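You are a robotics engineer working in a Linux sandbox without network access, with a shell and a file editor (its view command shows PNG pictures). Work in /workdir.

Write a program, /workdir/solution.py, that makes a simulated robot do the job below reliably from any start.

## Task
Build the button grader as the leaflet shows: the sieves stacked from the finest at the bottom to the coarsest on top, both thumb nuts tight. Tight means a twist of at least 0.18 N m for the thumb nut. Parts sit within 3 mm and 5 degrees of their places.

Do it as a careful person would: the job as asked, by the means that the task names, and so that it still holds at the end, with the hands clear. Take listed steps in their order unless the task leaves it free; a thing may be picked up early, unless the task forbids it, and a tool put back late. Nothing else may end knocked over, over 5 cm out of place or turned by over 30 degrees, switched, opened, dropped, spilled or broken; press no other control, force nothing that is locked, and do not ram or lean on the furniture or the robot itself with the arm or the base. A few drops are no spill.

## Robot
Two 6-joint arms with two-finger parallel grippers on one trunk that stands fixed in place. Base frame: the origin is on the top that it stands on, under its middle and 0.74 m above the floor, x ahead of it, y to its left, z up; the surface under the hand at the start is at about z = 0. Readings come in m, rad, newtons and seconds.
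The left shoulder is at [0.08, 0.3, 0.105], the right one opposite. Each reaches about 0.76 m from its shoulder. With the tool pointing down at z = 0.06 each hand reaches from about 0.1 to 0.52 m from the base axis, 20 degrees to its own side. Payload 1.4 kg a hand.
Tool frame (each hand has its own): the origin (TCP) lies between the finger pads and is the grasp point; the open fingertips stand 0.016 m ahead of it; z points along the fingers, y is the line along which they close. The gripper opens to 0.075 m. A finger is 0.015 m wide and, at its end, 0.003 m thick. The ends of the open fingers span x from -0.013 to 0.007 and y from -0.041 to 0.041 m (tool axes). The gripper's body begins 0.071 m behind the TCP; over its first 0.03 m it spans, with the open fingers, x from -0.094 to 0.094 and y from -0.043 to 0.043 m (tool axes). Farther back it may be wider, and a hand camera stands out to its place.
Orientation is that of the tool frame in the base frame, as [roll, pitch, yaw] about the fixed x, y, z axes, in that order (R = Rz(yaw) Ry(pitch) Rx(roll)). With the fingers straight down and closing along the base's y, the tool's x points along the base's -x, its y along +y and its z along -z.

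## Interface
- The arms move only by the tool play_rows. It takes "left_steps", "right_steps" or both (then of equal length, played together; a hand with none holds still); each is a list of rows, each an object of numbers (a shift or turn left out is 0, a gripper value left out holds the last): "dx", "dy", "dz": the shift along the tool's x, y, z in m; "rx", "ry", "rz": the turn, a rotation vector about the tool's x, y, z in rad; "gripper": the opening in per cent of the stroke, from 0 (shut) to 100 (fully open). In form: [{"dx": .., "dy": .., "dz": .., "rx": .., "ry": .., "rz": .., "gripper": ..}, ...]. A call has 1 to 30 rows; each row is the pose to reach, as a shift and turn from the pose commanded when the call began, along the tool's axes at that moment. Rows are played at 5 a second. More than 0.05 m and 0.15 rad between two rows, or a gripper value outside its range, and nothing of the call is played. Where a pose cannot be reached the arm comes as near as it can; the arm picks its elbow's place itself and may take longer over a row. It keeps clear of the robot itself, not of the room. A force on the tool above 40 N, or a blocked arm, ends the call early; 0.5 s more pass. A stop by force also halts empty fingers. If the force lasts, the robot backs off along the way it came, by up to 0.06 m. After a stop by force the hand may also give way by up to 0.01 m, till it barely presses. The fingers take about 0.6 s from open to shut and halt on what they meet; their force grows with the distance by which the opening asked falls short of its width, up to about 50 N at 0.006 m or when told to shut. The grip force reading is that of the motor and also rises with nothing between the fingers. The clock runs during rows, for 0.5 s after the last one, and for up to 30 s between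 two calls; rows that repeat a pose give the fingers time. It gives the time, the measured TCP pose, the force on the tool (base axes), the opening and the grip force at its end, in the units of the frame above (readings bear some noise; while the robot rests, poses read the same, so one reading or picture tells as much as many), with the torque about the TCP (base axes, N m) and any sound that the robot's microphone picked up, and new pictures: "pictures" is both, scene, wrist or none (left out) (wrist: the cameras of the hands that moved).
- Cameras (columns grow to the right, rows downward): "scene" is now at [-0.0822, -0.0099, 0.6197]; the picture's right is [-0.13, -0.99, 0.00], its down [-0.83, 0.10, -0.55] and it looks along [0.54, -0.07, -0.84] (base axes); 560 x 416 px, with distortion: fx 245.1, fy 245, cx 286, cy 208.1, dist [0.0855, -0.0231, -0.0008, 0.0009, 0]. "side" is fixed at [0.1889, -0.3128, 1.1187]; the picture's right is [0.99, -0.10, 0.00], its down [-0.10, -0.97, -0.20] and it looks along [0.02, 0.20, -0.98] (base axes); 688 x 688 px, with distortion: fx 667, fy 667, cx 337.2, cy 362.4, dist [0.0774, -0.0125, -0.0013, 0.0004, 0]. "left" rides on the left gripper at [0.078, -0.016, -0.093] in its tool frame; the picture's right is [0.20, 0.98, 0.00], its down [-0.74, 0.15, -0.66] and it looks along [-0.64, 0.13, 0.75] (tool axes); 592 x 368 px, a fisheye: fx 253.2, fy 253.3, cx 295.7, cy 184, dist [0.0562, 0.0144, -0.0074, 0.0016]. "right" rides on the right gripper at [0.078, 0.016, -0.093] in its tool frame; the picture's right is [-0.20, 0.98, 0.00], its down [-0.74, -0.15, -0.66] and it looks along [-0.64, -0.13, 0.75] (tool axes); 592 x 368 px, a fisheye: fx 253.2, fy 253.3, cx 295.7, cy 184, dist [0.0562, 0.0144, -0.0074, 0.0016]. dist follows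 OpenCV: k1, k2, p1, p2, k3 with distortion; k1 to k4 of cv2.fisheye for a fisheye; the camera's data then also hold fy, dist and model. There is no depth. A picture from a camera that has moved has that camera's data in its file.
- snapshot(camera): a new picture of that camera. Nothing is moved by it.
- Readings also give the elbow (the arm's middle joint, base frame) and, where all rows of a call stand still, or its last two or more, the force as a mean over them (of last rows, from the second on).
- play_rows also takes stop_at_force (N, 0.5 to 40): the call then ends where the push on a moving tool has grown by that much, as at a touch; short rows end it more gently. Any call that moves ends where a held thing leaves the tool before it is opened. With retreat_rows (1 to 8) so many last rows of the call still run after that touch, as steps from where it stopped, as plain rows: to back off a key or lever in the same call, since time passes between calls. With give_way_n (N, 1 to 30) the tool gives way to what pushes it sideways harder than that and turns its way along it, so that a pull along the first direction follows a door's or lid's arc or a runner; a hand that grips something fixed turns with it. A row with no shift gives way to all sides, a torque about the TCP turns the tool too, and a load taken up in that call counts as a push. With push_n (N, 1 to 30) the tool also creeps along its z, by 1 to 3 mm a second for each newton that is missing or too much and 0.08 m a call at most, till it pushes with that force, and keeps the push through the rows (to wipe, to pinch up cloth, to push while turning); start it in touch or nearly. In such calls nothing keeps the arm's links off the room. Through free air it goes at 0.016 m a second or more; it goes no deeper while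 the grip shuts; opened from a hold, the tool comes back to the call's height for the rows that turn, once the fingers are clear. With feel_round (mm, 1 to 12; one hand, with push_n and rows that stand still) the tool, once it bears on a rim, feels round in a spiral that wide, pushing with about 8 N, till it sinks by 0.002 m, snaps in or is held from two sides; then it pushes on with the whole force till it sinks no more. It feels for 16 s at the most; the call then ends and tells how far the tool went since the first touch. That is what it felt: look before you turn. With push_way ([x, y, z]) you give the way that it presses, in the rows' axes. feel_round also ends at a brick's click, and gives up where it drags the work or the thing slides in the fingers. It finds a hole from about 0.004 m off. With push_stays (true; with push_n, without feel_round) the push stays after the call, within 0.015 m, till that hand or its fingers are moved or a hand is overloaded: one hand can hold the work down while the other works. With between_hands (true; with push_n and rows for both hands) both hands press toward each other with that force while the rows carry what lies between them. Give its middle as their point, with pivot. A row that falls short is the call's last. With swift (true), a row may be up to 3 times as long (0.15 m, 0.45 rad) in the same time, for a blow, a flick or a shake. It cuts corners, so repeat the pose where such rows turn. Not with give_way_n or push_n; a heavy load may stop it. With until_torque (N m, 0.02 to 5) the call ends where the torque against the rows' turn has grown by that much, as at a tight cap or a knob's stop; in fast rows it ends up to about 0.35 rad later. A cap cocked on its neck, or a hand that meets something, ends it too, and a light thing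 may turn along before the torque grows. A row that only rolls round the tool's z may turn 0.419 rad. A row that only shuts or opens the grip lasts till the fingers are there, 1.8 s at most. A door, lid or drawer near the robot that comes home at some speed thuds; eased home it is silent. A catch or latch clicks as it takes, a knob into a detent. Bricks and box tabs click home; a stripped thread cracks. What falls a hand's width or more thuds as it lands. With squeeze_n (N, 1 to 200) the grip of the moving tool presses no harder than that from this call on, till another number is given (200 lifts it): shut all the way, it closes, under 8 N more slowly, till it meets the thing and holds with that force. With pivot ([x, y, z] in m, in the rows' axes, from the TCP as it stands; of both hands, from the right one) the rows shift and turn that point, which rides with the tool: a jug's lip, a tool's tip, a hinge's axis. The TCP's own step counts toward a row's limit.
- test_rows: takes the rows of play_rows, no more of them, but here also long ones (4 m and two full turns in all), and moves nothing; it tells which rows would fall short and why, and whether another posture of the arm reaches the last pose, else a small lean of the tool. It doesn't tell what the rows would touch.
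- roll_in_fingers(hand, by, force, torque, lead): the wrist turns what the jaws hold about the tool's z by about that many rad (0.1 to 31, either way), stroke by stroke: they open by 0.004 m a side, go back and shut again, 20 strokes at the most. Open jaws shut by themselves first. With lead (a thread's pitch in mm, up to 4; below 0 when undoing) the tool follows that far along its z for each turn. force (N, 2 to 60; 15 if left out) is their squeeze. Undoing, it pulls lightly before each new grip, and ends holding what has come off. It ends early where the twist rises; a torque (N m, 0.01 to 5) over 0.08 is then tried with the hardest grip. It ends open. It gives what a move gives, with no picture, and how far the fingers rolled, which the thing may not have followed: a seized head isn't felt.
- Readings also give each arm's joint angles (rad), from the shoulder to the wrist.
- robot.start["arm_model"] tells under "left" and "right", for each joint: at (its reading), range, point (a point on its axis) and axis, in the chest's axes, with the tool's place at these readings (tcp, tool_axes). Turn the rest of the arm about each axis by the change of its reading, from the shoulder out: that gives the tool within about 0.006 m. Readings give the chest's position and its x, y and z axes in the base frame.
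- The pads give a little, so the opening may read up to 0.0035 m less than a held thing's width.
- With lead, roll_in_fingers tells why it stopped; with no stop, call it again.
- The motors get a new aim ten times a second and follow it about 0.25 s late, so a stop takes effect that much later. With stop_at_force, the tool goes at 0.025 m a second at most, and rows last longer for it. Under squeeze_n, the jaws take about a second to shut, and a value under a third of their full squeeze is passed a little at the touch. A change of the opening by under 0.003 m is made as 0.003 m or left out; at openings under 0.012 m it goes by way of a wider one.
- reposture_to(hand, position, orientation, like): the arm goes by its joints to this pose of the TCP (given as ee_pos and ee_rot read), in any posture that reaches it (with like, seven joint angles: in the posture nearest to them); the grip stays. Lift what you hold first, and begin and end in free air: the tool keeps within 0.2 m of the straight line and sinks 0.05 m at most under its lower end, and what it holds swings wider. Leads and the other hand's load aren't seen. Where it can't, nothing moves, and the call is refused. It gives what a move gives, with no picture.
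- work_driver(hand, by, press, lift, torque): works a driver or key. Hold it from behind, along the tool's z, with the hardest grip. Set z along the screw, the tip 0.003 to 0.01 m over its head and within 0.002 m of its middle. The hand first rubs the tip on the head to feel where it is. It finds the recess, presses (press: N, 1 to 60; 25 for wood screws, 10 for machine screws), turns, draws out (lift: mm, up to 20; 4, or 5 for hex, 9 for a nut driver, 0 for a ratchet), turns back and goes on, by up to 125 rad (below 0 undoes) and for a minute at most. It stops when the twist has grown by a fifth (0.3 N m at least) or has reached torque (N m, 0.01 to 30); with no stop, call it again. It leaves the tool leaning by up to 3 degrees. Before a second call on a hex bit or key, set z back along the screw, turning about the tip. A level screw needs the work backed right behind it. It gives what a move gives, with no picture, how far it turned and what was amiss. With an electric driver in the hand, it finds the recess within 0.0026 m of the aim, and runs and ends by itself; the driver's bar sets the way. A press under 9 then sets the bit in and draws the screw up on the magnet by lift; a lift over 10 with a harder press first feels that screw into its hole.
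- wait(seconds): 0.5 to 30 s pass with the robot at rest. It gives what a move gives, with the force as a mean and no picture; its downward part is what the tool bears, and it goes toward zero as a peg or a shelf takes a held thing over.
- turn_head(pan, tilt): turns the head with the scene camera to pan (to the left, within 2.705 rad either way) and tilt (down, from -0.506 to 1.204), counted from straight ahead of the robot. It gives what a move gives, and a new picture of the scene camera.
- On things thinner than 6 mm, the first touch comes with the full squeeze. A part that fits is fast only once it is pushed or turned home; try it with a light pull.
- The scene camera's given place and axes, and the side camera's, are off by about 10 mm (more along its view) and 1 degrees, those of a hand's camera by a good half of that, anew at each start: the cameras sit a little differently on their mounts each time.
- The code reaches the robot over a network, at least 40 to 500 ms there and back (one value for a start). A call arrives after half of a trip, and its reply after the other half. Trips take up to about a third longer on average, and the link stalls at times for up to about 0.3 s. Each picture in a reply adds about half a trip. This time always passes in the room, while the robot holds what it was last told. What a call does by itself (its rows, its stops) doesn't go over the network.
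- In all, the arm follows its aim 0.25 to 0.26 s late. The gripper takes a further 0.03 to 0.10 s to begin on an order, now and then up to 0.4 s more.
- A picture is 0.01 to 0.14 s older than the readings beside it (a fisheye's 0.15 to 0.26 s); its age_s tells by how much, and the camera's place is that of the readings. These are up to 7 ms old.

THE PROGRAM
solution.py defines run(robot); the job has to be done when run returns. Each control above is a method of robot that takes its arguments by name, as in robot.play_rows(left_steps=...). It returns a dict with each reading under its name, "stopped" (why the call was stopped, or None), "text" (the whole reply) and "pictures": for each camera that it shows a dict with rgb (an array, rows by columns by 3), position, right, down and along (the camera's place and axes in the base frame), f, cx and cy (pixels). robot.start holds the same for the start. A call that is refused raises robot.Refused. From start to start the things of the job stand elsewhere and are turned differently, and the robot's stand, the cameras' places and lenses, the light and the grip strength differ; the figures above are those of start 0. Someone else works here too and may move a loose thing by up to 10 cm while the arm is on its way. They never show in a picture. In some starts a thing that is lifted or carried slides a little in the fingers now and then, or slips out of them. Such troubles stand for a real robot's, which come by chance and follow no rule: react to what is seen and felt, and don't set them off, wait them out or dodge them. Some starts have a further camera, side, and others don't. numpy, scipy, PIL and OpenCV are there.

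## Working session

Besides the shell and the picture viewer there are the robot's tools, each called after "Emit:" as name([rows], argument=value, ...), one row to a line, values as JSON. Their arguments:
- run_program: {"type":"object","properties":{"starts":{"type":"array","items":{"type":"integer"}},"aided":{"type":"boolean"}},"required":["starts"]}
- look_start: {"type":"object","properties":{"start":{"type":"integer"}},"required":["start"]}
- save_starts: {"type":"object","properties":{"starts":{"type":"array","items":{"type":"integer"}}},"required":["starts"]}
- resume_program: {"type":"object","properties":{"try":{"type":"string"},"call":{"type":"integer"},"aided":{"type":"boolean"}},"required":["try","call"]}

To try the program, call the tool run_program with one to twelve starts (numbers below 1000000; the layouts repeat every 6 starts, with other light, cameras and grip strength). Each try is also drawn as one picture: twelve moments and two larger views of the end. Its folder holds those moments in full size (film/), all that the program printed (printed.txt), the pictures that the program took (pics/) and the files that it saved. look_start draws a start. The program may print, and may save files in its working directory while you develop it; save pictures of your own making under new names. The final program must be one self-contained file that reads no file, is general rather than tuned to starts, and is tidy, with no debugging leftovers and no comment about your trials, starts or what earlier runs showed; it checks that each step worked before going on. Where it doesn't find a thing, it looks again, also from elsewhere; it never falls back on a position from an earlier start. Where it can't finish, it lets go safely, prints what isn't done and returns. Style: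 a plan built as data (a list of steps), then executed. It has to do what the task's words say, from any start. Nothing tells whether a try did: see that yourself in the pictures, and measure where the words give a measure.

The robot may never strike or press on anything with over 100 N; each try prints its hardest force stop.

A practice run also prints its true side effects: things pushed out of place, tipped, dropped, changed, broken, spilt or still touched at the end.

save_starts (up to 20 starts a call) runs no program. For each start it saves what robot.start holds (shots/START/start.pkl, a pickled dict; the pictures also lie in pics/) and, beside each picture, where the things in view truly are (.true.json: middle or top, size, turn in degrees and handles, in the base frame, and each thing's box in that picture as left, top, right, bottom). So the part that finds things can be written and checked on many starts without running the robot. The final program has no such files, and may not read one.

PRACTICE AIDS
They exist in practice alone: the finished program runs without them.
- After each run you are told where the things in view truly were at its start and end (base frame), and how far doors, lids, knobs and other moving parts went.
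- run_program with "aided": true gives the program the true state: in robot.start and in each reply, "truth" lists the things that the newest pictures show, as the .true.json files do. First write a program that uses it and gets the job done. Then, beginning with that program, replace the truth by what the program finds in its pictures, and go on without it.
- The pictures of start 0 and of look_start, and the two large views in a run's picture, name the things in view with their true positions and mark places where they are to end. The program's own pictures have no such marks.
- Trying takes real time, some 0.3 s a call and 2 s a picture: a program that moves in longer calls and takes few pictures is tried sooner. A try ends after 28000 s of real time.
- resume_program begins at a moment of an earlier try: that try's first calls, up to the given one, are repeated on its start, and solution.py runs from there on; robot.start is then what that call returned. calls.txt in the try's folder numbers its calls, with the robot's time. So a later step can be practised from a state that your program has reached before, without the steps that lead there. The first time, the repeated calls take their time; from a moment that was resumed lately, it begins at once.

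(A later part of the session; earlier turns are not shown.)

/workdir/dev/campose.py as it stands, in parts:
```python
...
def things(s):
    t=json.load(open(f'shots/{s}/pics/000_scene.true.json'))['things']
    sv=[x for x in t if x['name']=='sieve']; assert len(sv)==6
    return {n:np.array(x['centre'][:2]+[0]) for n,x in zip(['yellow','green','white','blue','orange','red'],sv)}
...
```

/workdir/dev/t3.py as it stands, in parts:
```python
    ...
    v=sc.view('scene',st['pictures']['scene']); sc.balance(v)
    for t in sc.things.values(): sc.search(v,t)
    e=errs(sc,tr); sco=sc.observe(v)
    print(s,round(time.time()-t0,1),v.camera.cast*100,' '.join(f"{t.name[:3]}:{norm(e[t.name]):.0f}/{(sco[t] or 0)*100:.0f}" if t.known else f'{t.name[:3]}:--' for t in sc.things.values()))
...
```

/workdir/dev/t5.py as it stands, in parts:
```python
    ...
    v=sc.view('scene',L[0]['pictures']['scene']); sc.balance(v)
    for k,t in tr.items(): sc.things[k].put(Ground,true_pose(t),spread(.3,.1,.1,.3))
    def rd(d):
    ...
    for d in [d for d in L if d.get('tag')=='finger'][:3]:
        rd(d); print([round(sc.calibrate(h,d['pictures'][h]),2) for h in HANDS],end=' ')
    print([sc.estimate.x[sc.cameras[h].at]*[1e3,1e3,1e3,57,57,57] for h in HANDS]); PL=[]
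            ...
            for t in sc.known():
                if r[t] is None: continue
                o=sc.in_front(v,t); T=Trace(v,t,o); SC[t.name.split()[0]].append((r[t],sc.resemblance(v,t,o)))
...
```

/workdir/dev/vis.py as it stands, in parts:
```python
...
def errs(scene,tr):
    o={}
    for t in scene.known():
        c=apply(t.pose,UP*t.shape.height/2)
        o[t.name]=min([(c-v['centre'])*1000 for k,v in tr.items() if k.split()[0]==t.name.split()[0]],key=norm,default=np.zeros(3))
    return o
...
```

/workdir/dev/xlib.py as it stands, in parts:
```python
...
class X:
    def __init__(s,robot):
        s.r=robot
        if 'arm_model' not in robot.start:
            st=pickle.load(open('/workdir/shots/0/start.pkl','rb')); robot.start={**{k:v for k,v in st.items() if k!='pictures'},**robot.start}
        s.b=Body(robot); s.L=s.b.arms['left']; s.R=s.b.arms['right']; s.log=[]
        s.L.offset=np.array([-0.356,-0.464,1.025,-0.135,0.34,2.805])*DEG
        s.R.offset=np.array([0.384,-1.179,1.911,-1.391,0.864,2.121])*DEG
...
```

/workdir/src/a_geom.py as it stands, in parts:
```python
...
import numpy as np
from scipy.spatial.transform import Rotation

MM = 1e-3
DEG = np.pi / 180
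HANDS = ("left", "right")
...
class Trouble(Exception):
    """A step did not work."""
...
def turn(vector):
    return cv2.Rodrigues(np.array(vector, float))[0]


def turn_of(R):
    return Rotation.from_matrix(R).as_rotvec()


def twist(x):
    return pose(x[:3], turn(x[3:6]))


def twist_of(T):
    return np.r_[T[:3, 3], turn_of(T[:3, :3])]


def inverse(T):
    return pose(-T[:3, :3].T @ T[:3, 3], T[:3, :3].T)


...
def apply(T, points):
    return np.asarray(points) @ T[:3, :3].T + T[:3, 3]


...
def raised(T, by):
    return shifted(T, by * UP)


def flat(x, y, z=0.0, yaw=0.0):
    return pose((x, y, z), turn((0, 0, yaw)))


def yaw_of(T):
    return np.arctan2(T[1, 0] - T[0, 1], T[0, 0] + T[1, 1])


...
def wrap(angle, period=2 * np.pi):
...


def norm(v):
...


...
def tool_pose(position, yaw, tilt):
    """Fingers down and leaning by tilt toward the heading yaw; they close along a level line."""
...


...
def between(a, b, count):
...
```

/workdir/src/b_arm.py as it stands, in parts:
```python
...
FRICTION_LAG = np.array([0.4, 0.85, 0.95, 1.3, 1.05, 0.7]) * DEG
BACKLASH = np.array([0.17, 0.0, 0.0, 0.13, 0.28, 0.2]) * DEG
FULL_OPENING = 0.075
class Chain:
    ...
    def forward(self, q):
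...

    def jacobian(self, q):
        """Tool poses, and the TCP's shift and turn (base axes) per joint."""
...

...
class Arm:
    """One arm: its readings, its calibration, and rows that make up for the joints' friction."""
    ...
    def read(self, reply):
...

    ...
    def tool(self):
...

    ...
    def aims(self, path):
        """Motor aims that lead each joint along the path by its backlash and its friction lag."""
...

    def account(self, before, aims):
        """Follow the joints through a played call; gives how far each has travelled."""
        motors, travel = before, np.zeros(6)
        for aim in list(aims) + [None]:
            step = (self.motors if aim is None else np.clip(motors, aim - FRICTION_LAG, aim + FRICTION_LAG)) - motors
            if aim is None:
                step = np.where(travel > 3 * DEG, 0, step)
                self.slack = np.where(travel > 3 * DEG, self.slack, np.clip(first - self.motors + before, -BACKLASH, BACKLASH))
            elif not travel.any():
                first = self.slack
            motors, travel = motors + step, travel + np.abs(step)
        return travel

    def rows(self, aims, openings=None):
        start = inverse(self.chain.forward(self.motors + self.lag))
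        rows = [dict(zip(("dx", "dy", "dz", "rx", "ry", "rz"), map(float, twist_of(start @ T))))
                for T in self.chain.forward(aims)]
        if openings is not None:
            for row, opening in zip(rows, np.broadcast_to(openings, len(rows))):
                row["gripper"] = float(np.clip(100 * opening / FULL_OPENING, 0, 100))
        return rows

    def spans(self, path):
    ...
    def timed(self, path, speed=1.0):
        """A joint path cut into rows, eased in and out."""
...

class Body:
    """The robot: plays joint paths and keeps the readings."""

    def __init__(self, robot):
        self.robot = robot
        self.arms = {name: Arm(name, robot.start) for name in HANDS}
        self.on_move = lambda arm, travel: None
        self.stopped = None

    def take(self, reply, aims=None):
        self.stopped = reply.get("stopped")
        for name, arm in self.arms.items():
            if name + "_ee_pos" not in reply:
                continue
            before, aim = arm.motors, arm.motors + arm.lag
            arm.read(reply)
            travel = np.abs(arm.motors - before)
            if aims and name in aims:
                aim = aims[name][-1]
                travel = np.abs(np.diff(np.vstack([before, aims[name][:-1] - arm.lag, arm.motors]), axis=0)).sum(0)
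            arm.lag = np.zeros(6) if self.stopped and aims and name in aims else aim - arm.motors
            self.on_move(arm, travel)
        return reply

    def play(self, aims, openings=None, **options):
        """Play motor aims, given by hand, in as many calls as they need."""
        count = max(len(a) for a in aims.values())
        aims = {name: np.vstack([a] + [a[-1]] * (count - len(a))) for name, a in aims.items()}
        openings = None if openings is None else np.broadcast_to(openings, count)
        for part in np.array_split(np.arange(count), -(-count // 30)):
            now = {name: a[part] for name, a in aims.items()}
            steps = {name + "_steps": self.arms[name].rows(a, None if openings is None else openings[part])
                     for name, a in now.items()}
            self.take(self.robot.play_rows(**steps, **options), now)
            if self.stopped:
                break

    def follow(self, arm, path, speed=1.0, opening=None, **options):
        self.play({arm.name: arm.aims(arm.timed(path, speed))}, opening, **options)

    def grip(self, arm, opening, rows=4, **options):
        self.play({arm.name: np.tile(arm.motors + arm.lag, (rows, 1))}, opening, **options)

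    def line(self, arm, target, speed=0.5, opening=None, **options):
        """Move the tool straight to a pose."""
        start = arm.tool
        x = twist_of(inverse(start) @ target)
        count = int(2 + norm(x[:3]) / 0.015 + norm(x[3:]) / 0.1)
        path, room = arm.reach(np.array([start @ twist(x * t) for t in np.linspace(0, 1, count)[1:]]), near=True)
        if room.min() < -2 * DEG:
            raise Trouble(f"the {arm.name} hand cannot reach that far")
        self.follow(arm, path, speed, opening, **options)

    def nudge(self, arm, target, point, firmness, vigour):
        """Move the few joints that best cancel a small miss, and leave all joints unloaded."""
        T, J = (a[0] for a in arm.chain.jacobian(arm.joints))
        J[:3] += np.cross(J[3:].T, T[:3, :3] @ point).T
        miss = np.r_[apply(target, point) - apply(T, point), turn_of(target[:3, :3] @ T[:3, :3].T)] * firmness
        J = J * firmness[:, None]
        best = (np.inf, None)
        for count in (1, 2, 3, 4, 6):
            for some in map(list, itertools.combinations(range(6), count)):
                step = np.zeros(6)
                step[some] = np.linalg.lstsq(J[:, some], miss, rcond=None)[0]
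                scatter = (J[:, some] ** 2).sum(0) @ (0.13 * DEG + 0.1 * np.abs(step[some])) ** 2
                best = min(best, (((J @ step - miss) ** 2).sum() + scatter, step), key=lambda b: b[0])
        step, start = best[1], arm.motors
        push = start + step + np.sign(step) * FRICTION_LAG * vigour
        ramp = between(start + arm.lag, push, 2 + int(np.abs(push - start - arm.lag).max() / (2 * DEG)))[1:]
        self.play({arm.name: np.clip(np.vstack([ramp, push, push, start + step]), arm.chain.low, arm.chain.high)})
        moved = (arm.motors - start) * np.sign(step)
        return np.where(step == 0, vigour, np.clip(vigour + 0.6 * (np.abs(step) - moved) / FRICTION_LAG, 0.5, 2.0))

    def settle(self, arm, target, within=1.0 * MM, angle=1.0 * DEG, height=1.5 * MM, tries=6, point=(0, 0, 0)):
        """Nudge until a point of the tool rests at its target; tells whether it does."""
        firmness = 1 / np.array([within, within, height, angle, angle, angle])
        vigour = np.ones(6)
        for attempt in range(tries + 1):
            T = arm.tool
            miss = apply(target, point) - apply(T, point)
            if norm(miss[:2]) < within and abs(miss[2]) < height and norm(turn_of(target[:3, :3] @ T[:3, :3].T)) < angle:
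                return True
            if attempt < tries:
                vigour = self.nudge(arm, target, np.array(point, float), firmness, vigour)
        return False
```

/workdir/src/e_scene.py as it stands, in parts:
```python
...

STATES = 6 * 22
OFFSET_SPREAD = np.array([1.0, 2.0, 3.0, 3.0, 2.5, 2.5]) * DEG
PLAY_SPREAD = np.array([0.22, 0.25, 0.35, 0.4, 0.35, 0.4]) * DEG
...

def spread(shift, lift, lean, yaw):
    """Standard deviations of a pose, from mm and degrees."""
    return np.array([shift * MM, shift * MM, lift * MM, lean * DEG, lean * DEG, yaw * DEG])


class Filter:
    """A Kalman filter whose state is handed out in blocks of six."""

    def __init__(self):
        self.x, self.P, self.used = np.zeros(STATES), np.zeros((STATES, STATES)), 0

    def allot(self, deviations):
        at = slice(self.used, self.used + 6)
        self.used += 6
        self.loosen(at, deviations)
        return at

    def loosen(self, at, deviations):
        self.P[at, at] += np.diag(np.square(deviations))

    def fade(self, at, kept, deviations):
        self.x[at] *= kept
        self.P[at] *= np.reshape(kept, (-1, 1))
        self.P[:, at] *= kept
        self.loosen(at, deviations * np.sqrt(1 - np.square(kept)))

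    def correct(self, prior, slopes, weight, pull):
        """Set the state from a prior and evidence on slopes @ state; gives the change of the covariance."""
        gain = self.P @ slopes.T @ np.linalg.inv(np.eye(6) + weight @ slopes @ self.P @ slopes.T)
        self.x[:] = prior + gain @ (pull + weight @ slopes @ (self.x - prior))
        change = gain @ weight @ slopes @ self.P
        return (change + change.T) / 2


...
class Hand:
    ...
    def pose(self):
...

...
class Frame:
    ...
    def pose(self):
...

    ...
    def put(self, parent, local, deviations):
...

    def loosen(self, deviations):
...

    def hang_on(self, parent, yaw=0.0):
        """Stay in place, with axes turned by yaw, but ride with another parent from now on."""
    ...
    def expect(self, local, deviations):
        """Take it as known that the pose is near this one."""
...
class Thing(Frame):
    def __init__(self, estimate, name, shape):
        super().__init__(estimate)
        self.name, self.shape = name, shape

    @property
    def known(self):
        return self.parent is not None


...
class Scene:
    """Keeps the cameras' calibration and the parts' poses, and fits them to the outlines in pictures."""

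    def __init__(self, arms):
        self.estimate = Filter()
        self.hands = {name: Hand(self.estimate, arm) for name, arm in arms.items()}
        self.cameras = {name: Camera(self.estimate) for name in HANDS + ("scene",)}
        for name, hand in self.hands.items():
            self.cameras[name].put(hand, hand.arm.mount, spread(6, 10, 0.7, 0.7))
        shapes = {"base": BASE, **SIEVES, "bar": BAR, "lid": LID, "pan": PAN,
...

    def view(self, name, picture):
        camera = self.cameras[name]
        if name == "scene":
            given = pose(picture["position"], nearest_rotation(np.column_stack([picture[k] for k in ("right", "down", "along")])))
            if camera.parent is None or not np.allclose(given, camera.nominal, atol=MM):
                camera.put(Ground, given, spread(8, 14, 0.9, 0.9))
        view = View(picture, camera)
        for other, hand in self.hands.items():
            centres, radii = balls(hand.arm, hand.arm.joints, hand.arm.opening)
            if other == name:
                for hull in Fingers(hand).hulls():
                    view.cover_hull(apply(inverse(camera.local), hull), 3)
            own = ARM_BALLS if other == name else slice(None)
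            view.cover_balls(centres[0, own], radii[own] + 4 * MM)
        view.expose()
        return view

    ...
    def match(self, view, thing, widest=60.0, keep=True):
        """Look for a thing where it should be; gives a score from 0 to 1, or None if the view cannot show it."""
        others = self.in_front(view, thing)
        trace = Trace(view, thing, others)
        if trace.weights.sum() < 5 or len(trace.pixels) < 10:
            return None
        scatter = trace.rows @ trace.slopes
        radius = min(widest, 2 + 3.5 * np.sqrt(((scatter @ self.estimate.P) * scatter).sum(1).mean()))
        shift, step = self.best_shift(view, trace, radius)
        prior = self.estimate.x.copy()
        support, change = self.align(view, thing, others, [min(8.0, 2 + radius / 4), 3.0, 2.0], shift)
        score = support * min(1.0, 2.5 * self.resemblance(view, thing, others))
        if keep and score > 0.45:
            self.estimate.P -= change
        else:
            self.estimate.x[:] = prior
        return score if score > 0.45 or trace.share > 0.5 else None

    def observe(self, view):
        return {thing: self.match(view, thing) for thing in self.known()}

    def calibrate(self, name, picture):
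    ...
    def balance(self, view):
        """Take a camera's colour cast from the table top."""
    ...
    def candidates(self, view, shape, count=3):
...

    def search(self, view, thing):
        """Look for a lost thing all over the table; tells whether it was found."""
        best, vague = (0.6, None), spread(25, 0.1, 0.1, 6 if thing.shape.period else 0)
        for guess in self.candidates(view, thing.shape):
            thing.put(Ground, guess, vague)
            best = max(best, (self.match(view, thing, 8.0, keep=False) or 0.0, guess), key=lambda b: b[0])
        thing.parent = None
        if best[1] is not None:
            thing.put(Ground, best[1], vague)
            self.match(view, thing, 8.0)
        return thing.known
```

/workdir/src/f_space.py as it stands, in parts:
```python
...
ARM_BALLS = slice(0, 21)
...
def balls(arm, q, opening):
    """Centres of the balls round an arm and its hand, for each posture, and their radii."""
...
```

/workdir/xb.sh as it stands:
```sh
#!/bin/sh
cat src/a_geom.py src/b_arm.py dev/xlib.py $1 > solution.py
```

```bash
cd /workdir && python3 - <<'EOF'
s=open('src/b_arm.py').read()
a=s.index("    def account("); b=s.index("    def rows(")
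s=s[:a]+'''    def recentre(self, path):
        """After a move through free air each joint trails by its friction; any more is sag, which is discounted."""
        way = np.zeros(6)
        for q in path:
            way = np.where(np.abs(path[-1] - q) > 1.5 * DEG, np.sign(path[-1] - q), way)
        self.slack = np.where(way == 0, self.slack, -way * BACKLASH)
        self.lag = np.where(way == 0, np.clip(self.lag, -1.3 * FRICTION_LAG, 1.3 * FRICTION_LAG),
                            0.4 * self.lag + 0.6 * way * FRICTION_LAG)

'''+s[b:]
a=s.index("class Body:")
s=s[:a]+'''class Body:
    """The robot: plays joint paths and keeps the readings."""

    def __init__(self, robot):
        self.robot = robot
        self.arms = {name: Arm(name, robot.start) for name in HANDS}
        self.on_move = None
        self.stopped = None

    def take(self, reply, aims=None):
        self.stopped = reply.get("stopped")
        for name, arm in self.arms.items():
            if name + "_ee_pos" not in reply:
                continue
            before, aim = arm.motors, arm.motors + arm.lag
            arm.read(reply)
            travel, driven = np.abs(arm.motors - before), aims is not None and name in aims
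            if driven:
                aim = aims[name][-1]
                travel = np.maximum(travel, np.ptp(aims[name], axis=0) - 3 * FRICTION_LAG)
            arm.lag = np.zeros(6) if driven and self.stopped else aim - arm.motors
            arm.slack = np.clip(arm.slack + before - arm.motors, -BACKLASH, BACKLASH)
            if self.on_move:
                self.on_move(arm, travel)
        return reply

    def play(self, arm, aims, opening=None, **options):
        """Play motor aims in as many calls as they need."""
        for part in np.array_split(aims, -(-len(aims) // 30)):
            self.take(self.robot.play_rows(**{arm.name + "_steps": arm.rows(part, opening)}, **options), {arm.name: part})
            if self.stopped:
                break

    def follow(self, arm, path, speed=1.0, opening=None, free=True, **options):
        steps = np.vstack([arm.joints, arm.timed(path, speed)])
        self.play(arm, arm.aims(steps[1:]), opening, **options)
        if free and not self.stopped:
            arm.recentre(steps)

    def grip(self, arm, opening, squeeze=200):
        """Work the fingers with all joints unloaded."""
        self.play(arm, between(arm.motors + arm.lag, arm.motors, 5)[[1, 2, 3, 4, 4]], None)
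        self.play(arm, np.tile(arm.motors + arm.lag, (3, 1)), opening, squeeze_n=squeeze)

    def trace(self, arm, poses, speed=0.5, **options):
        """Move the tool through poses that lie close together."""
        path, room = arm.reach(np.array(poses), near=True)
        if room.min() < -2 * DEG:
            raise Trouble(f"the {arm.name} hand cannot reach that far")
        self.follow(arm, path, speed, **options)

    def line(self, arm, target, speed=0.5, **options):
        self.trace(arm, straight(arm.tool, target), speed, **options)

    def nudge(self, arm, target, point, within, vigour):
        """Move the few joints that best cancel a small miss, and leave all joints unloaded."""
        T, J = (a[0] for a in arm.chain.jacobian(arm.joints))
        J[:3] += np.cross(J[3:].T, T[:3, :3] @ point).T
        miss, J = miss_of(T, target, point) / within, J / within[:, None]
        best = (np.inf, None)
        for count in (1, 2, 3, 4, 6):
            for some in map(list, itertools.combinations(range(6), count)):
                step = np.zeros(6)
                step[some] = np.linalg.lstsq(J[:, some], miss, rcond=None)[0]
                scatter = (J[:, some] ** 2).sum(0) @ (0.13 * DEG + 0.1 * np.abs(step[some])) ** 2
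                best = min(best, (((J @ step - miss) ** 2).sum() + scatter, step), key=lambda b: b[0])
        way, start = np.sign(best[1]), arm.motors
        step = best[1] + np.abs(way) * (arm.slack + way * BACKLASH)
        push = start + step + way * FRICTION_LAG * vigour
        ramp = between(start + arm.lag, push, 2 + int(np.abs(push - start - arm.lag).max() / (2 * DEG)))[1:]
        self.play(arm, np.clip(np.vstack([ramp, push, push, start + step]), arm.chain.low, arm.chain.high))
        short = np.abs(step) - (arm.motors - start) * way
        return np.where(way == 0, vigour, np.clip(vigour + 0.6 * short / FRICTION_LAG, 0.5, 2.0))

    def settle(self, arm, target, within, tries=5, point=(0, 0, 0)):
        """Nudge until a point of the tool rests at its target; tells whether it does."""
        vigour = np.ones(6)
        for _ in range(tries):
            if close(miss_of(arm.tool, target, point), within):
                return True
            vigour = self.nudge(arm, target, np.array(point, float), within, vigour)
        return close(miss_of(arm.tool, target, point), within)


'''
s=s.replace('''    def rows(self, aims, openings=None):''','''    def rows(self, aims, opening):''')
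s=s.replace('''        if openings is not None:
            for row, opening in zip(rows, np.broadcast_to(openings, len(rows))):
                row["gripper"] = float(np.clip(100 * opening / FULL_OPENING, 0, 100))
        return rows
''','''        return rows if opening is None else [dict(row, gripper=float(100 * opening / FULL_OPENING)) for row in rows]
''')
open('src/b_arm.py','w').write(s)
s=open('src/a_geom.py').read()
s+='''
def spread(shift, lift, lean, yaw):
    """Deviations or tolerances of a pose, from mm and degrees."""
    return np.array([shift * MM, shift * MM, lift * MM, lean * DEG, lean * DEG, yaw * DEG])


def miss_of(T, target, point=(0, 0, 0)):
    """The shift of a point of a pose, and the turn, that lead to a target."""
    return np.r_[apply(target, point) - apply(T, point), turn_of(target[:3, :3] @ T[:3, :3].T)]


def close(miss, within):
    share = np.abs(miss) / within
    return max(norm(share[:2]), share[2], norm(share[3:5]), share[5]) < 1


def straight(start, target):
    x = twist_of(inverse(start) @ target)
    return [start @ twist(x * t) for t in np.linspace(0, 1, int(2 + norm(x[:3]) / 0.015 + norm(x[3:]) / 0.1))[1:]]


def about(point, yaw):
    """A turn about the upright line through a point."""
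    return flat(*point[:2], 0.0, yaw) @ flat(-point[0], -point[1])


'''
s=s.replace("import Rotation\n","import Rotation\n").replace("from scipy.spatial.transform","from scipy.sparse.csgraph import dijkstra\nfrom scipy.spatial.distance import cdist\nfrom scipy.spatial.transform")
open('src/a_geom.py','w').write(s)
s=open('src/e_scene.py').read()
a=s.index("def spread("); b=s.index("class Filter")
s=s[:a]+s[b:]
open('src/e_scene.py','w').write(s)
EOF
cat >> src/f_space.py <<'EOF'
class Space:
    """Tells how near an arm comes to anything, and finds ways round."""

    MARGIN = 20 * MM
    WALL_X = 0.7
    POLE = [((0.0, 0.0, 0.0), 0.055)] + [(p, 0.04) for p in between((0, 0, 0.05), (-0.07, 0, 0.65), 14)]

    def __init__(self, scene):
        self.scene = scene
        self.random = np.random.default_rng(0)

    def body(self, arm, q, opening):
        """The balls round an arm and round what it holds."""
        centres, radii = balls(arm, q, opening)
        if arm.held:
            points = apply(arm.held.local, arm.held.shape.corners[::1 + len(arm.held.shape.corners) // 90])
            T = arm.chain.forward(np.atleast_2d(q))
            centres = np.hstack([centres, np.einsum("nab,kb->nka", T[:, :3, :3], points) + T[:, None, :3, 3]])
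            radii = np.r_[radii, np.full(len(points), 3 * MM)]
        return centres, radii

    def gauge(self, arm, q, opening, ignore=None, alone=False):
        """For each posture: the least gap to anything, and how far out the arm leans toward the leaflet's side."""
        centres, radii = balls(arm, q, opening) if ignore else self.body(arm, q, opening)
        centres, radii = centres[:, 2:], radii[2:]
        x, z = centres[..., 0], centres[..., 2]
        gaps = np.minimum(z + (self.MARGIN * (radii < 6 * MM) if ignore else 0), self.WALL_X - x)
        for thing in self.scene.placed():
            if thing is not ignore and not isinstance(thing.parent, Hand):
                local = apply(inverse(thing.pose), centres)
                near = (norm(local[..., :2]) < thing.shape.radius + 0.09) & (local[..., 2] < thing.shape.height + 0.09)
                gaps[near] = np.minimum(gaps[near], thing.shape.distance(local[near]))
        fixed = [np.r_[centre, radius] for centre, radius in self.POLE]
        for hand in self.scene.hands.values():
            if hand.arm is not arm and not alone:
                others, sizes = self.body(hand.arm, hand.arm.joints, hand.arm.opening)
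                fixed += list(np.c_[others[0], np.maximum(sizes, 12 * MM)][(sizes > 8 * MM) | (np.arange(len(sizes)) % 4 == 0)])
        fixed = np.array(fixed)
        gaps = np.minimum(gaps, (cdist(centres.reshape(-1, 3), fixed[:, :3]) - fixed[:, 3]).min(1).reshape(gaps.shape))
        outer = centres[:, ARM_BALLS.stop - 2:]
        gaps[:, ARM_BALLS.stop - 2:] = np.minimum(gaps[:, ARM_BALLS.stop - 2:], np.hypot(
            norm(outer[..., :2] - arm.chain.foot), np.maximum(outer[..., 2] - 0.11, 0)) - 0.055)
        gaps[:, ARM_BALLS.stop - 2:] = np.minimum(gaps[:, ARM_BALLS.stop - 2:], norm(outer[:, :, None] - centres[:, None, :4]).min(2) - 0.04)
        return (gaps - radii).min(1), np.where(z - radii < 0.29, x + radii - 0.6 * z, 0).max(1)

    def waypoints(self, arm, ends, count):
        """Postures near and above the way between two others."""
        T, poses = arm.chain.forward(ends), []
        headings = np.arctan2(-T[:, 0, 1], T[:, 1, 1])
        tilts = np.arctan2(T[:, 0, 2] * np.cos(headings) + T[:, 1, 2] * np.sin(headings), -T[:, 2, 2])
        for _ in range(count):
            t, wide = np.clip(self.random.uniform(-0.5, 1.5), 0, 1), self.random.uniform(0.2, 1.0)
            position = T[0, :3, 3] * (1 - t) + T[1, :3, 3] * t + wide * self.random.normal(0, (0.08, 0.08, 0))
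            position[2] = min(0.4, position[2] + wide * self.random.uniform(-0.02, 0.25))
            heading = headings[0] + t * wrap(headings[1] - headings[0]) + wide * self.random.normal(0, 0.3)
            poses.append(tool_pose(position, heading, max(tilts[0] + t * (tilts[1] - tilts[0]), 3.0 * (position[2] - 0.13))))
        q, room = arm.reach(np.array(poses))
        return q[room > 3 * DEG]

    def route(self, arm, goal, opening):
        """A joint path from where the arm is to a posture."""
        ends, lever = np.array([arm.joints, goal]), np.array([0.35, 0.35, 0.3, 0.2, 0.2, 0.1])
        gaps, leans = self.gauge(arm, ends, opening)

        def free(q):
            gap, lean = self.gauge(arm, q, opening)
            needed = np.minimum(self.MARGIN, (gaps - 2 * MM + 0.1 * cdist(q * lever, ends * lever)).min(1))
            return (gap > needed) & (lean < max(0.42, leans.max() + 0.01))

        def passable(a, b):
            return free(between(a, b, int(3 + norm((a - b) * lever) / 0.012))).all()

        if passable(*ends):
            return [goal]
        for count in (120, 300, 600):
            nodes = self.waypoints(arm, ends, count)
            nodes = np.vstack([ends, nodes[free(nodes)]])
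            costs, sound = cdist(nodes * lever, nodes * lever) + 0.03, set()
            for _ in range(count):
                way, previous = [1], dijkstra(costs, indices=0, return_predecessors=True)[1]
                while way[0] > 0:
                    way.insert(0, previous[way[0]])
                if way[0] < 0:
                    break
                for leg in zip(way, way[1:]):
                    if leg not in sound and not passable(*nodes[list(leg)]):
                        costs[leg] = costs[leg[::-1]] = np.inf
                        break
                    sound.add(leg)
                else:
                    return list(nodes[way[1:]])
        raise Trouble(f"there is no clear way for the {arm.name} hand")

    def merit(self, arm, poses, opening, ignore=None, alone=False, outmost=0.42):
        """How good tool poses are for working: at most 2, and below 0 where the arm cannot be."""
        q, room = arm.reach(np.array(poses))
        merit, able = np.full(len(q), -1.0), room > 2.5 * DEG
        if able.any():
            gap, lean = self.gauge(arm, q[able], opening, ignore, alone)
            worth = np.sqrt(np.clip(gap / self.MARGIN, 0, 1)) + np.sqrt(np.minimum(room[able] / (15 * DEG), 1))
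            merit[able] = np.where(gap > 3 * MM, worth / (1 + np.maximum(lean - outmost, 0) / 0.03), -1.0)
        return merit


EOF
cat > src/g_work.py <<'EOF'
# ---------------------------------------------------------------- the work

PAD = np.array([-0.5, 0.0, 12.0]) * MM
HOVER = 60 * MM


class Hold:
    """How a kind of part is gripped: where, how wide open, how hard, and what the opening then reads; in mm and N."""

    def __init__(self, height, opening, width, squeeze=200, rim=0.0, along=(0,)):
        self.opening, self.width, self.squeeze = opening * MM, np.array(width) * MM, squeeze
        self.spots = [np.array([x, y, height]) * MM for x in along for y in {rim, -rim}]
        self.centred = not rim

    def grips(self):
        return [(tilt, tool_pose(spot, 0.0, tilt) @ pose(-PAD)) for spot in self.spots for tilt in np.arange(15, 46, 5) * DEG]


HOLDS = {PAN: Hold(15, 24, (1.5, 9), rim=48.5), LID: Hold(18, 46, (19, 28)), BAR: Hold(8.5, 50, (23, 31), along=(0, -20, -40)),
         WASHER: Hold(7.5, 44, (17, 26), squeeze=12), NUT: Hold(9.5, 54, (27, 35)),
         **{shape: Hold(19, 24, (1.5, 9), rim=48.5) for shape in SIEVES.values()}}


class Seat:
    """Where a part belongs on the base, how far it slides in, and how well it must be aimed; in mm and degrees."""

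    def __init__(self, height, depth, x=0.0, aim=0.7, yaw=3.0):
        self.local = flat(x * MM, 0.0, height * MM)
        self.depth, self.within = depth * MM, spread(aim, 1.5, 1.0, yaw)


class Worker:
    def __init__(self, robot):
        self.robot, self.body = robot, Body(robot)
        self.arms = self.body.arms
        self.scene = Scene(self.arms)
        self.space = Space(self.scene)
        self.things, self.base = self.scene.things, self.scene.base
        self.body.on_move = self.scene.moved

    # ---- moving

    def other(self, arm):
        return self.arms[HANDS[1 - HANDS.index(arm.name)]]

    def go(self, arm, target, opening=None):
        goal, room = arm.reach(target)
        if room < -2 * DEG:
            raise Trouble(f"the {arm.name} hand cannot reach that far")
        path = self.space.route(arm, goal, max(arm.opening, opening or 0.0))
        self.body.follow(arm, path, 0.7 if arm.held else 1.0, opening)
        if self.body.stopped:
            raise Trouble(f"the {arm.name} arm was stopped: {self.body.stopped}")

    def park(self, arm):
        resting = tool_pose(np.r_[arm.chain.foot + (0.2, 0.15 * arm.side), 0.24], 0.6 * arm.side, 30 * DEG)
        if norm(arm.tool[:3, 3] - resting[:3, 3]) > 0.03:
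            self.go(arm, resting)

    def vantage(self, arm, point, distance, heading=None, tilts=(-10, 0, 10, 20, 30, 40)):
        """A tool pose from which the hand's camera has a point in the open part of its picture, or None."""
        natural = np.arctan2(*(point[:2] - arm.chain.foot)[::-1])
        sight = arm.mount[:3, 3] + distance * np.array([-np.sin(24 * DEG), 0, np.cos(24 * DEG)])
        ways = [(tilt, turned) for tilt in np.array(tilts) * DEG for turned in np.arange(-60, 61, 15) * DEG]
        poses = [tool_pose(point, natural + turned, tilt) @ pose(-sight) for tilt, turned in ways]
        merit = self.space.merit(arm, poses, FULL_OPENING)
        wished = 0.0 if heading is None else wrap(heading - natural)
        liking = [m - 0.6 * abs(turned - wished) - 0.8 * abs(tilt - tilts[0] * DEG) for m, (tilt, turned) in zip(merit, ways)]
        best = np.argmax(np.where(merit > 1.4, liking, -np.inf))
        return poses[best] if merit[best] > 1.4 else None

    # ---- looking

    def snap(self, name):
        return self.body.take(self.robot.snapshot(camera=name))["pictures"][name]

    def look(self, *names, search=False):
        """Update everything from new pictures; gives each thing's best score."""
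        self.body.take(self.robot.wait(seconds=0.5))
        scores = {}
        for name in names:
            view = self.scene.view(name, self.snap(name))
            if search:
                self.scene.balance(view)
            for thing, score in self.scene.observe(view, search).items():
                scores[thing] = max(score, scores.get(thing, 0.0))
        return scores

    def calibrate(self):
        for arm in self.arms.values():
            lifted = tool_pose(np.r_[arm.chain.foot + (0.3, 0), 0.3], 0.0, 45 * DEG)
            self.body.line(arm, lifted, 1.0)
            for heading in (0.0, -0.3, 0.3, 0.6):
                self.go(arm, tool_pose(np.r_[arm.chain.foot + (0.34, 0), 0.36], heading * arm.side, 85 * DEG))
                supports = []
                for opening in (FULL_OPENING, 0.04):
                    self.body.grip(arm, opening)
                    self.body.take(self.robot.wait(seconds=0.5))
                    supports.append(self.scene.calibrate(arm.name, self.snap(arm.name)))
                if min(supports) > 0.8:
                    break
            else:
                raise Trouble(f"the {arm.name} camera does not show its fingers clearly")

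    def tour(self):
        """Visit places all over the table with the hand cameras, and yield after each look."""
        for reach, bearings, distance in ((0.3, (-50, 0, 45), 0.26), (0.17, (-60, 30), 0.22), (0.42, (-35, 0, 30), 0.22),
                                          (0.28, (-80, -25, 20, 75), 0.2)):
            for bearing in bearings:
                for arm in self.arms.values():
                    a = bearing * arm.side * DEG
                    self.park(self.other(arm)) if bearing < -30 and self.other(arm).tool[1, 3] * arm.side > -0.25 else None
                    target = self.vantage(arm, np.r_[arm.chain.foot + reach * np.array([np.cos(a), np.sin(a)]), 0.0], distance)
                    if target is not None and not arm.held:
                        self.go(arm, target, FULL_OPENING)
                        self.look(arm.name, search=True)
                        yield

    def survey(self):
        self.body.take(self.robot.turn_head(pan=0.0, tilt=1.0))
        self.look("scene", search=True)
        if not self.base.known:
            raise Trouble("the base is not in view")
        for count, _ in enumerate(self.tour()):
            if count >= 5 and all(thing.known for thing in self.things.values()):
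                return

    def find(self, thing):
        if not thing.known:
            self.look("scene", search=True)
        if not thing.known and not any(thing.known for _ in self.tour()):
            raise Trouble(f"the {thing.name} is nowhere to be seen")

    # ---- taking and placing

    def choose(self, thing, seat):
        """The best arm and grip, and the turns of the part's axes where it is taken and where it is put."""
        hold, best = HOLDS[thing.shape], (0.0, None)
        yaws = np.arange(0, 2 * np.pi, thing.shape.period or 15 * DEG)
        lying, seated = thing.pose, self.base.pose @ seat.local
        outmost = max(0.42, apply(lying, thing.shape.corners)[:, 0].max() + 0.01)
        for arm in self.arms.values():
            for tilt, grip in hold.grips():
                ends = []
                for at, lifts in ((lying, (0.0, HOVER)), (seated, (12 * MM, seat.depth + 25 * MM))):
                    turned = wrap(yaw_of(at) + yaws - np.arctan2(*(at[:2, 3] - arm.chain.foot)[::-1]))
                    some = np.flatnonzero(np.abs(turned) < 110 * DEG)
                    poses = [raised(at @ flat(0, 0, 0, yaw) @ grip, lift) for lift in lifts for yaw in yaws[some]]
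                    merit = self.space.merit(arm, poses, hold.opening, thing, True, outmost).reshape(2, -1).min(0) if len(some) else [-1.0]
                    merit = np.where(np.array(merit) > 0, merit - 0.15 * np.abs(turned[some]) if len(some) else -1, -9.0)
                    ends.append((merit.max(), yaws[some][merit.argmax()] if len(some) else 0.0))
                worth = ends[0][0] + 1.5 * ends[1][0] - 0.5 * abs(tilt - 27 * DEG) - 4 * abs(grip[0, 3])
                best = max(best, (worth, (arm, grip, ends[0][1], ends[1][1])), key=lambda b: b[0])
        if best[1] is None:
            raise Trouble(f"no hand can bring the {thing.name} to its place")
        return best[1]

    def pick(self, thing, seat):
        """Take a part; gives the arm, and the turn at which the part is to be put."""
        hold = HOLDS[thing.shape]
        self.find(thing)
        arm, grip, yaw, final = self.choose(thing, seat)
        thing.hang_on(thing.parent, yaw)
        self.park(self.other(arm))
        self.go(arm, raised(thing.pose @ grip, HOVER), hold.opening)
        above = thing.shape.height - apply(grip, PAD)[2] + 14 * MM
        for height in (above, 0.0, 0.0):
            thing.loosen(spread(1.0, 0, 0, 0.5 * bool(thing.shape.period)))
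            before = thing.pose
            if self.look(arm.name).get(thing, 0.0) < FOUND or norm(thing.pose[:3, 3] - before[:3, 3]) > 0.02:
                self.scene.lose(thing) if norm(thing.pose[:3, 3] - before[:3, 3]) < 0.02 else None
                raise Trouble(f"the {thing.name} is no longer where it was")
            target = raised(thing.pose @ grip, height)
            if norm(target[:3, 3] - arm.tool[:3, 3]) > 5 * MM:
                self.body.line(arm, target)
            if height == 0.0:
                self.body.settle(arm, target, spread(1.0, 1.0, 1.2, 1.5), point=PAD)
        self.body.grip(arm, 0.0, hold.squeeze)
        if not hold.width[0] < arm.opening < hold.width[1]:
            raise Trouble(f"the fingers missed the {thing.name}")
        arm.held = thing
        thing.hang_on(self.scene.hands[arm.name])
        thing.loosen(spread(2.0, 0.7, 2.0, 1.5) if hold.centred else spread(4.0, 2.0, 2.5, 0.0))
        if hold.centred:
            square = inverse(grip)[:3, :3]
            lean = turn_of(square.T @ thing.local[:3, :3])[1]
            thing.expect(pose(thing.local[:3, 3] * (1, 0, 1), square @ turn((0, lean, 0))), np.array([1, 0.4 * MM, 1, 0.5 * DEG, 1, 0.3 * DEG]))
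        self.body.line(arm, raised(arm.tool, HOVER))
        self.watch(arm)
        return arm, final

    def watch(self, arm, *names):
        """Look at the held part, which may have slid in the fingers."""
        thing, hold = arm.held, HOLDS[arm.held.shape]
        for doubt in (0.1, 3.0, 8.0):
            if not hold.width[0] < arm.opening < hold.width[1]:
                break
            thing.loosen(spread(doubt, doubt, doubt, 0.0))
            if self.look(arm.name, *names).get(thing, 0.0) > FOUND:
                return
        raise Trouble(f"the {thing.name} is no longer seen in the fingers")

    def place(self, arm, seat, yaw):
        """Bring the held part into its seat, still holding it."""
        thing = arm.held

        def aim(height):
            return raised(self.base.pose @ seat.local @ flat(0, 0, 0, yaw), height) @ inverse(thing.local)

        def miss(height):
            return miss_of(arm.tool, aim(height), thing.local[:3, 3])

        def settle(height, share, tries):
            self.body.settle(arm, aim(height), share * seat.within, tries, thing.local[:3, 3])

        self.go(arm, aim(seat.depth + 25 * MM))
        self.watch(arm, "scene")
        for _ in range(4):
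            self.body.line(arm, aim(seat.depth + 4 * MM), 0.3)
            for _ in range(5):
                self.watch(arm)
                if close(miss(seat.depth + 3 * MM), seat.within):
                    break
                settle(seat.depth + 3 * MM, 0.7, 4)
            for height in np.arange(seat.depth, max(seat.depth - 7 * MM, -1 * MM), -3 * MM):
                settle(height, 0.9, 3)
                self.note("step", miss(height))
            self.body.line(arm, aim(-1.5 * MM), 0.25, free=False)
            thing.loosen(spread(0.3, 0.5, 1.0, 0.0))
            self.base.loosen(spread(0.3, 0.0, 0.0, 0.1))
            self.watch(arm)
            self.note("down", miss(0.0))
            if close(miss(0.0), spread(2.5, 1.5, 2.0, 4.0)):
                return
        raise Trouble(f"the {thing.name} does not go into its place")

    def release(self, arm, seat):
        thing, hold = arm.held, HOLDS[arm.held.shape]
        self.body.grip(arm, hold.opening - 6 * MM)
        arm.held = None
        thing.hang_on(self.base)
        thing.loosen(spread(1.0, 1.0, 1.5, 0.5))
        self.body.line(arm, raised(arm.tool, 30 * MM))
        score = self.look(arm.name).get(thing, 0.0)
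        miss = miss_of(thing.local, seat.local)
        self.note("released", miss, score)
        if score < FOUND or not close(np.r_[miss[:5], 0.0], spread(2.5, 1.5, 2.0, 1.0)):
            raise Trouble(f"the {thing.name} does not sit right")
        thing.expect(seat.local @ flat(0, 0, 0, yaw_of(thing.local)), spread(0.8, 0.1, 0.1, 5.0))

    def install(self, name, seat):
        arm, yaw = self.pick(self.things[name], seat)
        self.place(arm, seat, yaw)
        self.release(arm, seat)

    def note(self, *what):
        pass


EOF
python3 - <<'EOF'
s=open('/workdir/src/e_scene.py').read()
s=s.replace('''    def observe(self, view):
        return {thing: self.match(view, thing) for thing in self.known()}
''','''    def observe(self, view, search=False):
        """Fit all that a view shows; gives the scores. Loose things that are gone from their places are sought again."""
        scores = {thing: self.match(view, thing) for thing in self.known()}
        scores = {thing: score for thing, score in scores.items() if score is not None}
        gone = [thing for thing, score in scores.items() if score < 0.25 and thing.parent is Ground and thing is not self.base]
        for thing in gone:
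            self.lose(thing)
        for thing in self.things.values():
            if not thing.known and (search or thing in gone):
                scores[thing] = self.search(view, thing)
        return scores

    def lose(self, thing):
        """Mark a thing as to be sought; till it is found, its last place counts as taken."""
        thing.put(Ground, flat(*thing.pose[:2, 3], 0.0, yaw_of(thing.pose)), np.zeros(6))
        thing.known = False
''')
s=s.replace('''        self.name, self.shape = name, shape

    @property
    def known(self):
        return self.parent is not None
''','''        self.name, self.shape, self.known = name, shape, False
''')
s=s.replace('''    def view(self, name, picture):''','''    def placed(self):
        return [thing for thing in self.things.values() if thing.parent is not None]

    def view(self, name, picture):''')
a=s.index("    def search(self, view, thing):")
s=s[:a]+'''    def search(self, view, thing):
        """Look for a lost thing all over the table; gives the score with which it was found, or 0."""
        best, vague = (0.62, None), spread(25, 0.1, 0.1, 6 if thing.shape.period else 0)
        parent, local = thing.parent, thing.local
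        for guess in self.candidates(view, thing.shape):
            thing.put(Ground, guess, vague)
            best = max(best, (self.match(view, thing, 8.0, keep=False) or 0.0, guess), key=lambda b: b[0])
        if best[1] is None:
            thing.put(parent, local, np.zeros(6))
            return 0.0
        thing.put(Ground, best[1], vague)
        thing.known = True
        return self.match(view, thing, 8.0) or 0.0


'''
s=s.replace("score > 0.45","score > FOUND").replace("STATES = 6 * 22\n","STATES = 6 * 21\nFOUND = 0.45\n")
open('/workdir/src/e_scene.py','w').write(s)
for f in ('dev/t4.py','dev/t5.py'):
    s=open('/workdir/'+f).read()
    s=s.replace("spread(.3,.1,.1,.3))","spread(.3,.1,.1,.3)); sc.things[k].known=True").replace("if r[t] is None: continue","if t not in r: continue").replace("[round(sc.calibrate(h,d['pictures'][h]),2) for","[round(float(sc.calibrate(h,d['pictures'][h])),2) for")
    open('/workdir/'+f,'w').write(s)
s=open('/workdir/dev/t3.py').read()
s=s.replace("    for t in sc.things.values(): sc.search(v,t)\n    e=errs(sc,tr); sco=sc.observe(v)","    sco=sc.observe(v,True); e=errs(sc,tr)")
open('/workdir/dev/t3.py','w').write(s)
EOF
python3 dev/t3.py | cut -c1-170; python3 dev/t5.py | tail -12
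```

```text
0 2.9 [ 0.42 -1.13] bas:3/76 yel:6/91 gre:-- whi:5/90 blu:4/85 ora:5/87 red:5/94 bar:9/87 lid:3/100 pan:5/83 nut:6/100 nut:-- was:6/100 was:3/100
1 2.9 [-0.74  0.59] bas:16/75 yel:22/68 gre:9/94 whi:18/90 blu:15/80 ora:21/83 red:20/87 bar:18/89 lid:14/96 pan:-- nut:23/99 nut:9/99 was:23/100 was:227/63
2 2.7 [ 0.71 -1.53] bas:15/79 yel:18/85 gre:-- whi:16/94 blu:15/80 ora:18/91 red:17/91 bar:15/98 lid:13/100 pan:14/79 nut:19/100 nut:-- was:20/100 was:--
3 2.8 [-0.07  0.71] bas:10/75 yel:8/89 gre:-- whi:8/89 blu:11/80 ora:7/83 red:9/94 bar:10/96 lid:13/100 pan:9/76 nut:7/100 nut:-- was:7/100 was:14/100
4 2.9 [-0.02 -0.93] bas:19/84 yel:15/92 gre:25/80 whi:17/87 blu:22/79 ora:-- red:14/89 bar:18/86 lid:24/100 pan:18/77 nut:27/100 nut:-- was:26/100 was:239/75
5 3.7 [ 0.83 -1.69] bas:5/78 yel:4/89 gre:10/87 whi:3/92 blu:6/82 ora:4/91 red:4/93 bar:-- lid:7/100 pan:9/87 nut:2/100 nut:-- was:4/100 was:--
6 3.0 [ 0.56 -0.18] bas:13/79 yel:13/90 gre:-- whi:12/90 blu:17/86 ora:10/89 red:13/86 bar:17/91 lid:18/100 pan:10/77 nut:9/100 nut:-- was:11/100 was:--
7 3.1 [ 1.  -1.3] bas:8/73 yel:6/76 gre:14/72 whi:2/90 blu:17/82 ora:4/77 red:7/86 bar:12/88 lid:17/88 pan:-- nut:6/99 nut:19/98 was:8/100 was:--
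8 3.0 [-0.13  0.66] bas:8/82 yel:10/91 gre:-- whi:9/93 blu:8/86 ora:8/92 red:8/86 bar:16/98 lid:11/100 pan:6/85 nut:7/100 nut:-- was:8/100 was:309/66
9 3.0 [-0.48  2.32] bas:4/77 yel:4/91 gre:6/86 whi:5/88 blu:8/80 ora:5/88 red:4/97 bar:6/94 lid:5/100 pan:7/77 nut:5/100 nut:-- was:6/100 was:6/100
10 2.7 [ 1.93 -2.22] bas:4/82 yel:6/91 gre:3/89 whi:5/90 blu:6/83 ora:-- red:7/93 bar:3/93 lid:4/100 pan:294/73 nut:4/97 nut:-- was:4/100 was:--
11 2.9 [ 1.38 -1.27] bas:4/78 yel:4/86 gre:11/92 whi:1/90 blu:6/82 ora:3/88 red:2/92 bar:-- lid:7/100 pan:9/88 nut:2/100 nut:-- was:4/100 was:295/76
12 2.8 [ 0.82 -0.74] bas:13/78 yel:15/77 gre:17/92 whi:11/92 blu:18/86 ora:12/76 red:14/87 bar:17/86 lid:19/100 pan:-- nut:16/100 nut:-- was:18/100 was:--
13 2.9 [0.44 0.26] bas:4/78 yel:3/85 gre:7/89 whi:4/95 blu:6/80 ora:3/94 red:4/92 bar:3/97 lid:5/89 pan:7/97 nut:3/100 nut:7/100 was:3/100 was:--
14 2.9 [ 0.79 -1.15] bas:13/86 yel:13/88 gre:-- whi:12/91 blu:17/84 ora:13/91 red:14/89 bar:15/97 lid:16/100 pan:15/88 nut:12/100 nut:-- was:18/100 was:14/100
15 2.7 [ 0.21 -1.31] bas:4/80 yel:7/92 gre:10/87 whi:6/93 blu:9/74 ora:7/94 red:6/94 bar:6/94 lid:7/100 pan:6/90 nut:7/100 nut:-- was:8/100 was:--
16 2.7 [ 1.26 -0.45] bas:25/76 yel:28/89 gre:23/87 whi:27/90 blu:24/82 ora:-- red:27/87 bar:24/75 lid:20/100 pan:21/92 nut:20/100 nut:-- was:21/100 was:203/96
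17 2.8 [ 1.65 -1.17] bas:12/80 yel:15/89 gre:10/90 whi:14/93 blu:11/83 ora:17/88 red:16/82 bar:10/99 lid:6/100 pan:13/88 nut:19/100 nut:-- was:19/100 was:--
18 2.7 [ 0.09 -0.68] bas:10/81 yel:8/92 gre:-- whi:8/93 blu:13/85 ora:5/90 red:9/88 bar:11/98 lid:13/100 pan:9/85 nut:7/100 nut:-- was:8/100 was:--
19 2.8 [ 0.85 -1.17] bas:4/80 yel:1/90 gre:8/96 whi:3/93 blu:5/83 ora:1/90 red:1/94 bar:2/92 lid:4/98 pan:6/83 nut:1/100 nut:7/100 was:2/100 was:--
yellow a [0.03 0.06 0.07] b [-0.26 -0.22 -0.13] L [0.38 0.87 1.16] [0.78 0.87 0.87 0.97] 120
red a [0.2  0.32 0.38] b [-0.    0.01  0.03] L [0.23 0.47 0.7 ] [0.67 0.91 0.83 0.91] 118
nut a [0.01 0.06 0.08] b [-0.22 -0.19 -0.12] L [0.36 0.67 1.37] [0.75 0.91 0.89 0.98] 172
washer a [-0.05 -0.03 -0.02] b [0.02 0.03 0.06] L [0.13 0.25 0.34] [1.   1.   0.86 0.95] 192
blue a [-0.11 -0.09 -0.05] b [0.13 0.24 0.28] L [0.29 0.52 0.8 ] [0.59 0.74 0.86 0.97] 131
bar a [0.05 0.07 0.08] b [-0.09 -0.08 -0.06] L [0.51 0.87 1.21] [0.84 0.95 0.98 0.99] 159
lid a [-0.03 -0.03 -0.03] b [0.02 0.03 0.03] L [0.93 1.06 1.16] [0.65 0.98 0.35 0.82] 106
green a [-0.23 -0.2  -0.12] b [-0.16 -0.13 -0.05] L [0.31 0.63 0.84] [0.59 0.77 0.88 0.95] 94
white a [-0.02 -0.01 -0.  ] b [-0.    0.01  0.02] L [0.52 0.99 1.62] [0.67 0.9  0.68 1.  ] 82
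orange a [0.14 0.2  0.23] b [-0.13 -0.1  -0.04] L [0.32 0.71 1.02] [0.66 0.8  0.85 0.96] 85
pan a [-0.05 -0.03 -0.03] b [0.02 0.03 0.05] L [0.39 0.89 1.2 ] [0.52 0.95 0.7  0.93] 62
base a [-0.09 -0.07 -0.06] b [-0.01 -0.    0.02] L [0.29 0.54 0.82] [0.72 0.86 0.53 1.  ] 135
```

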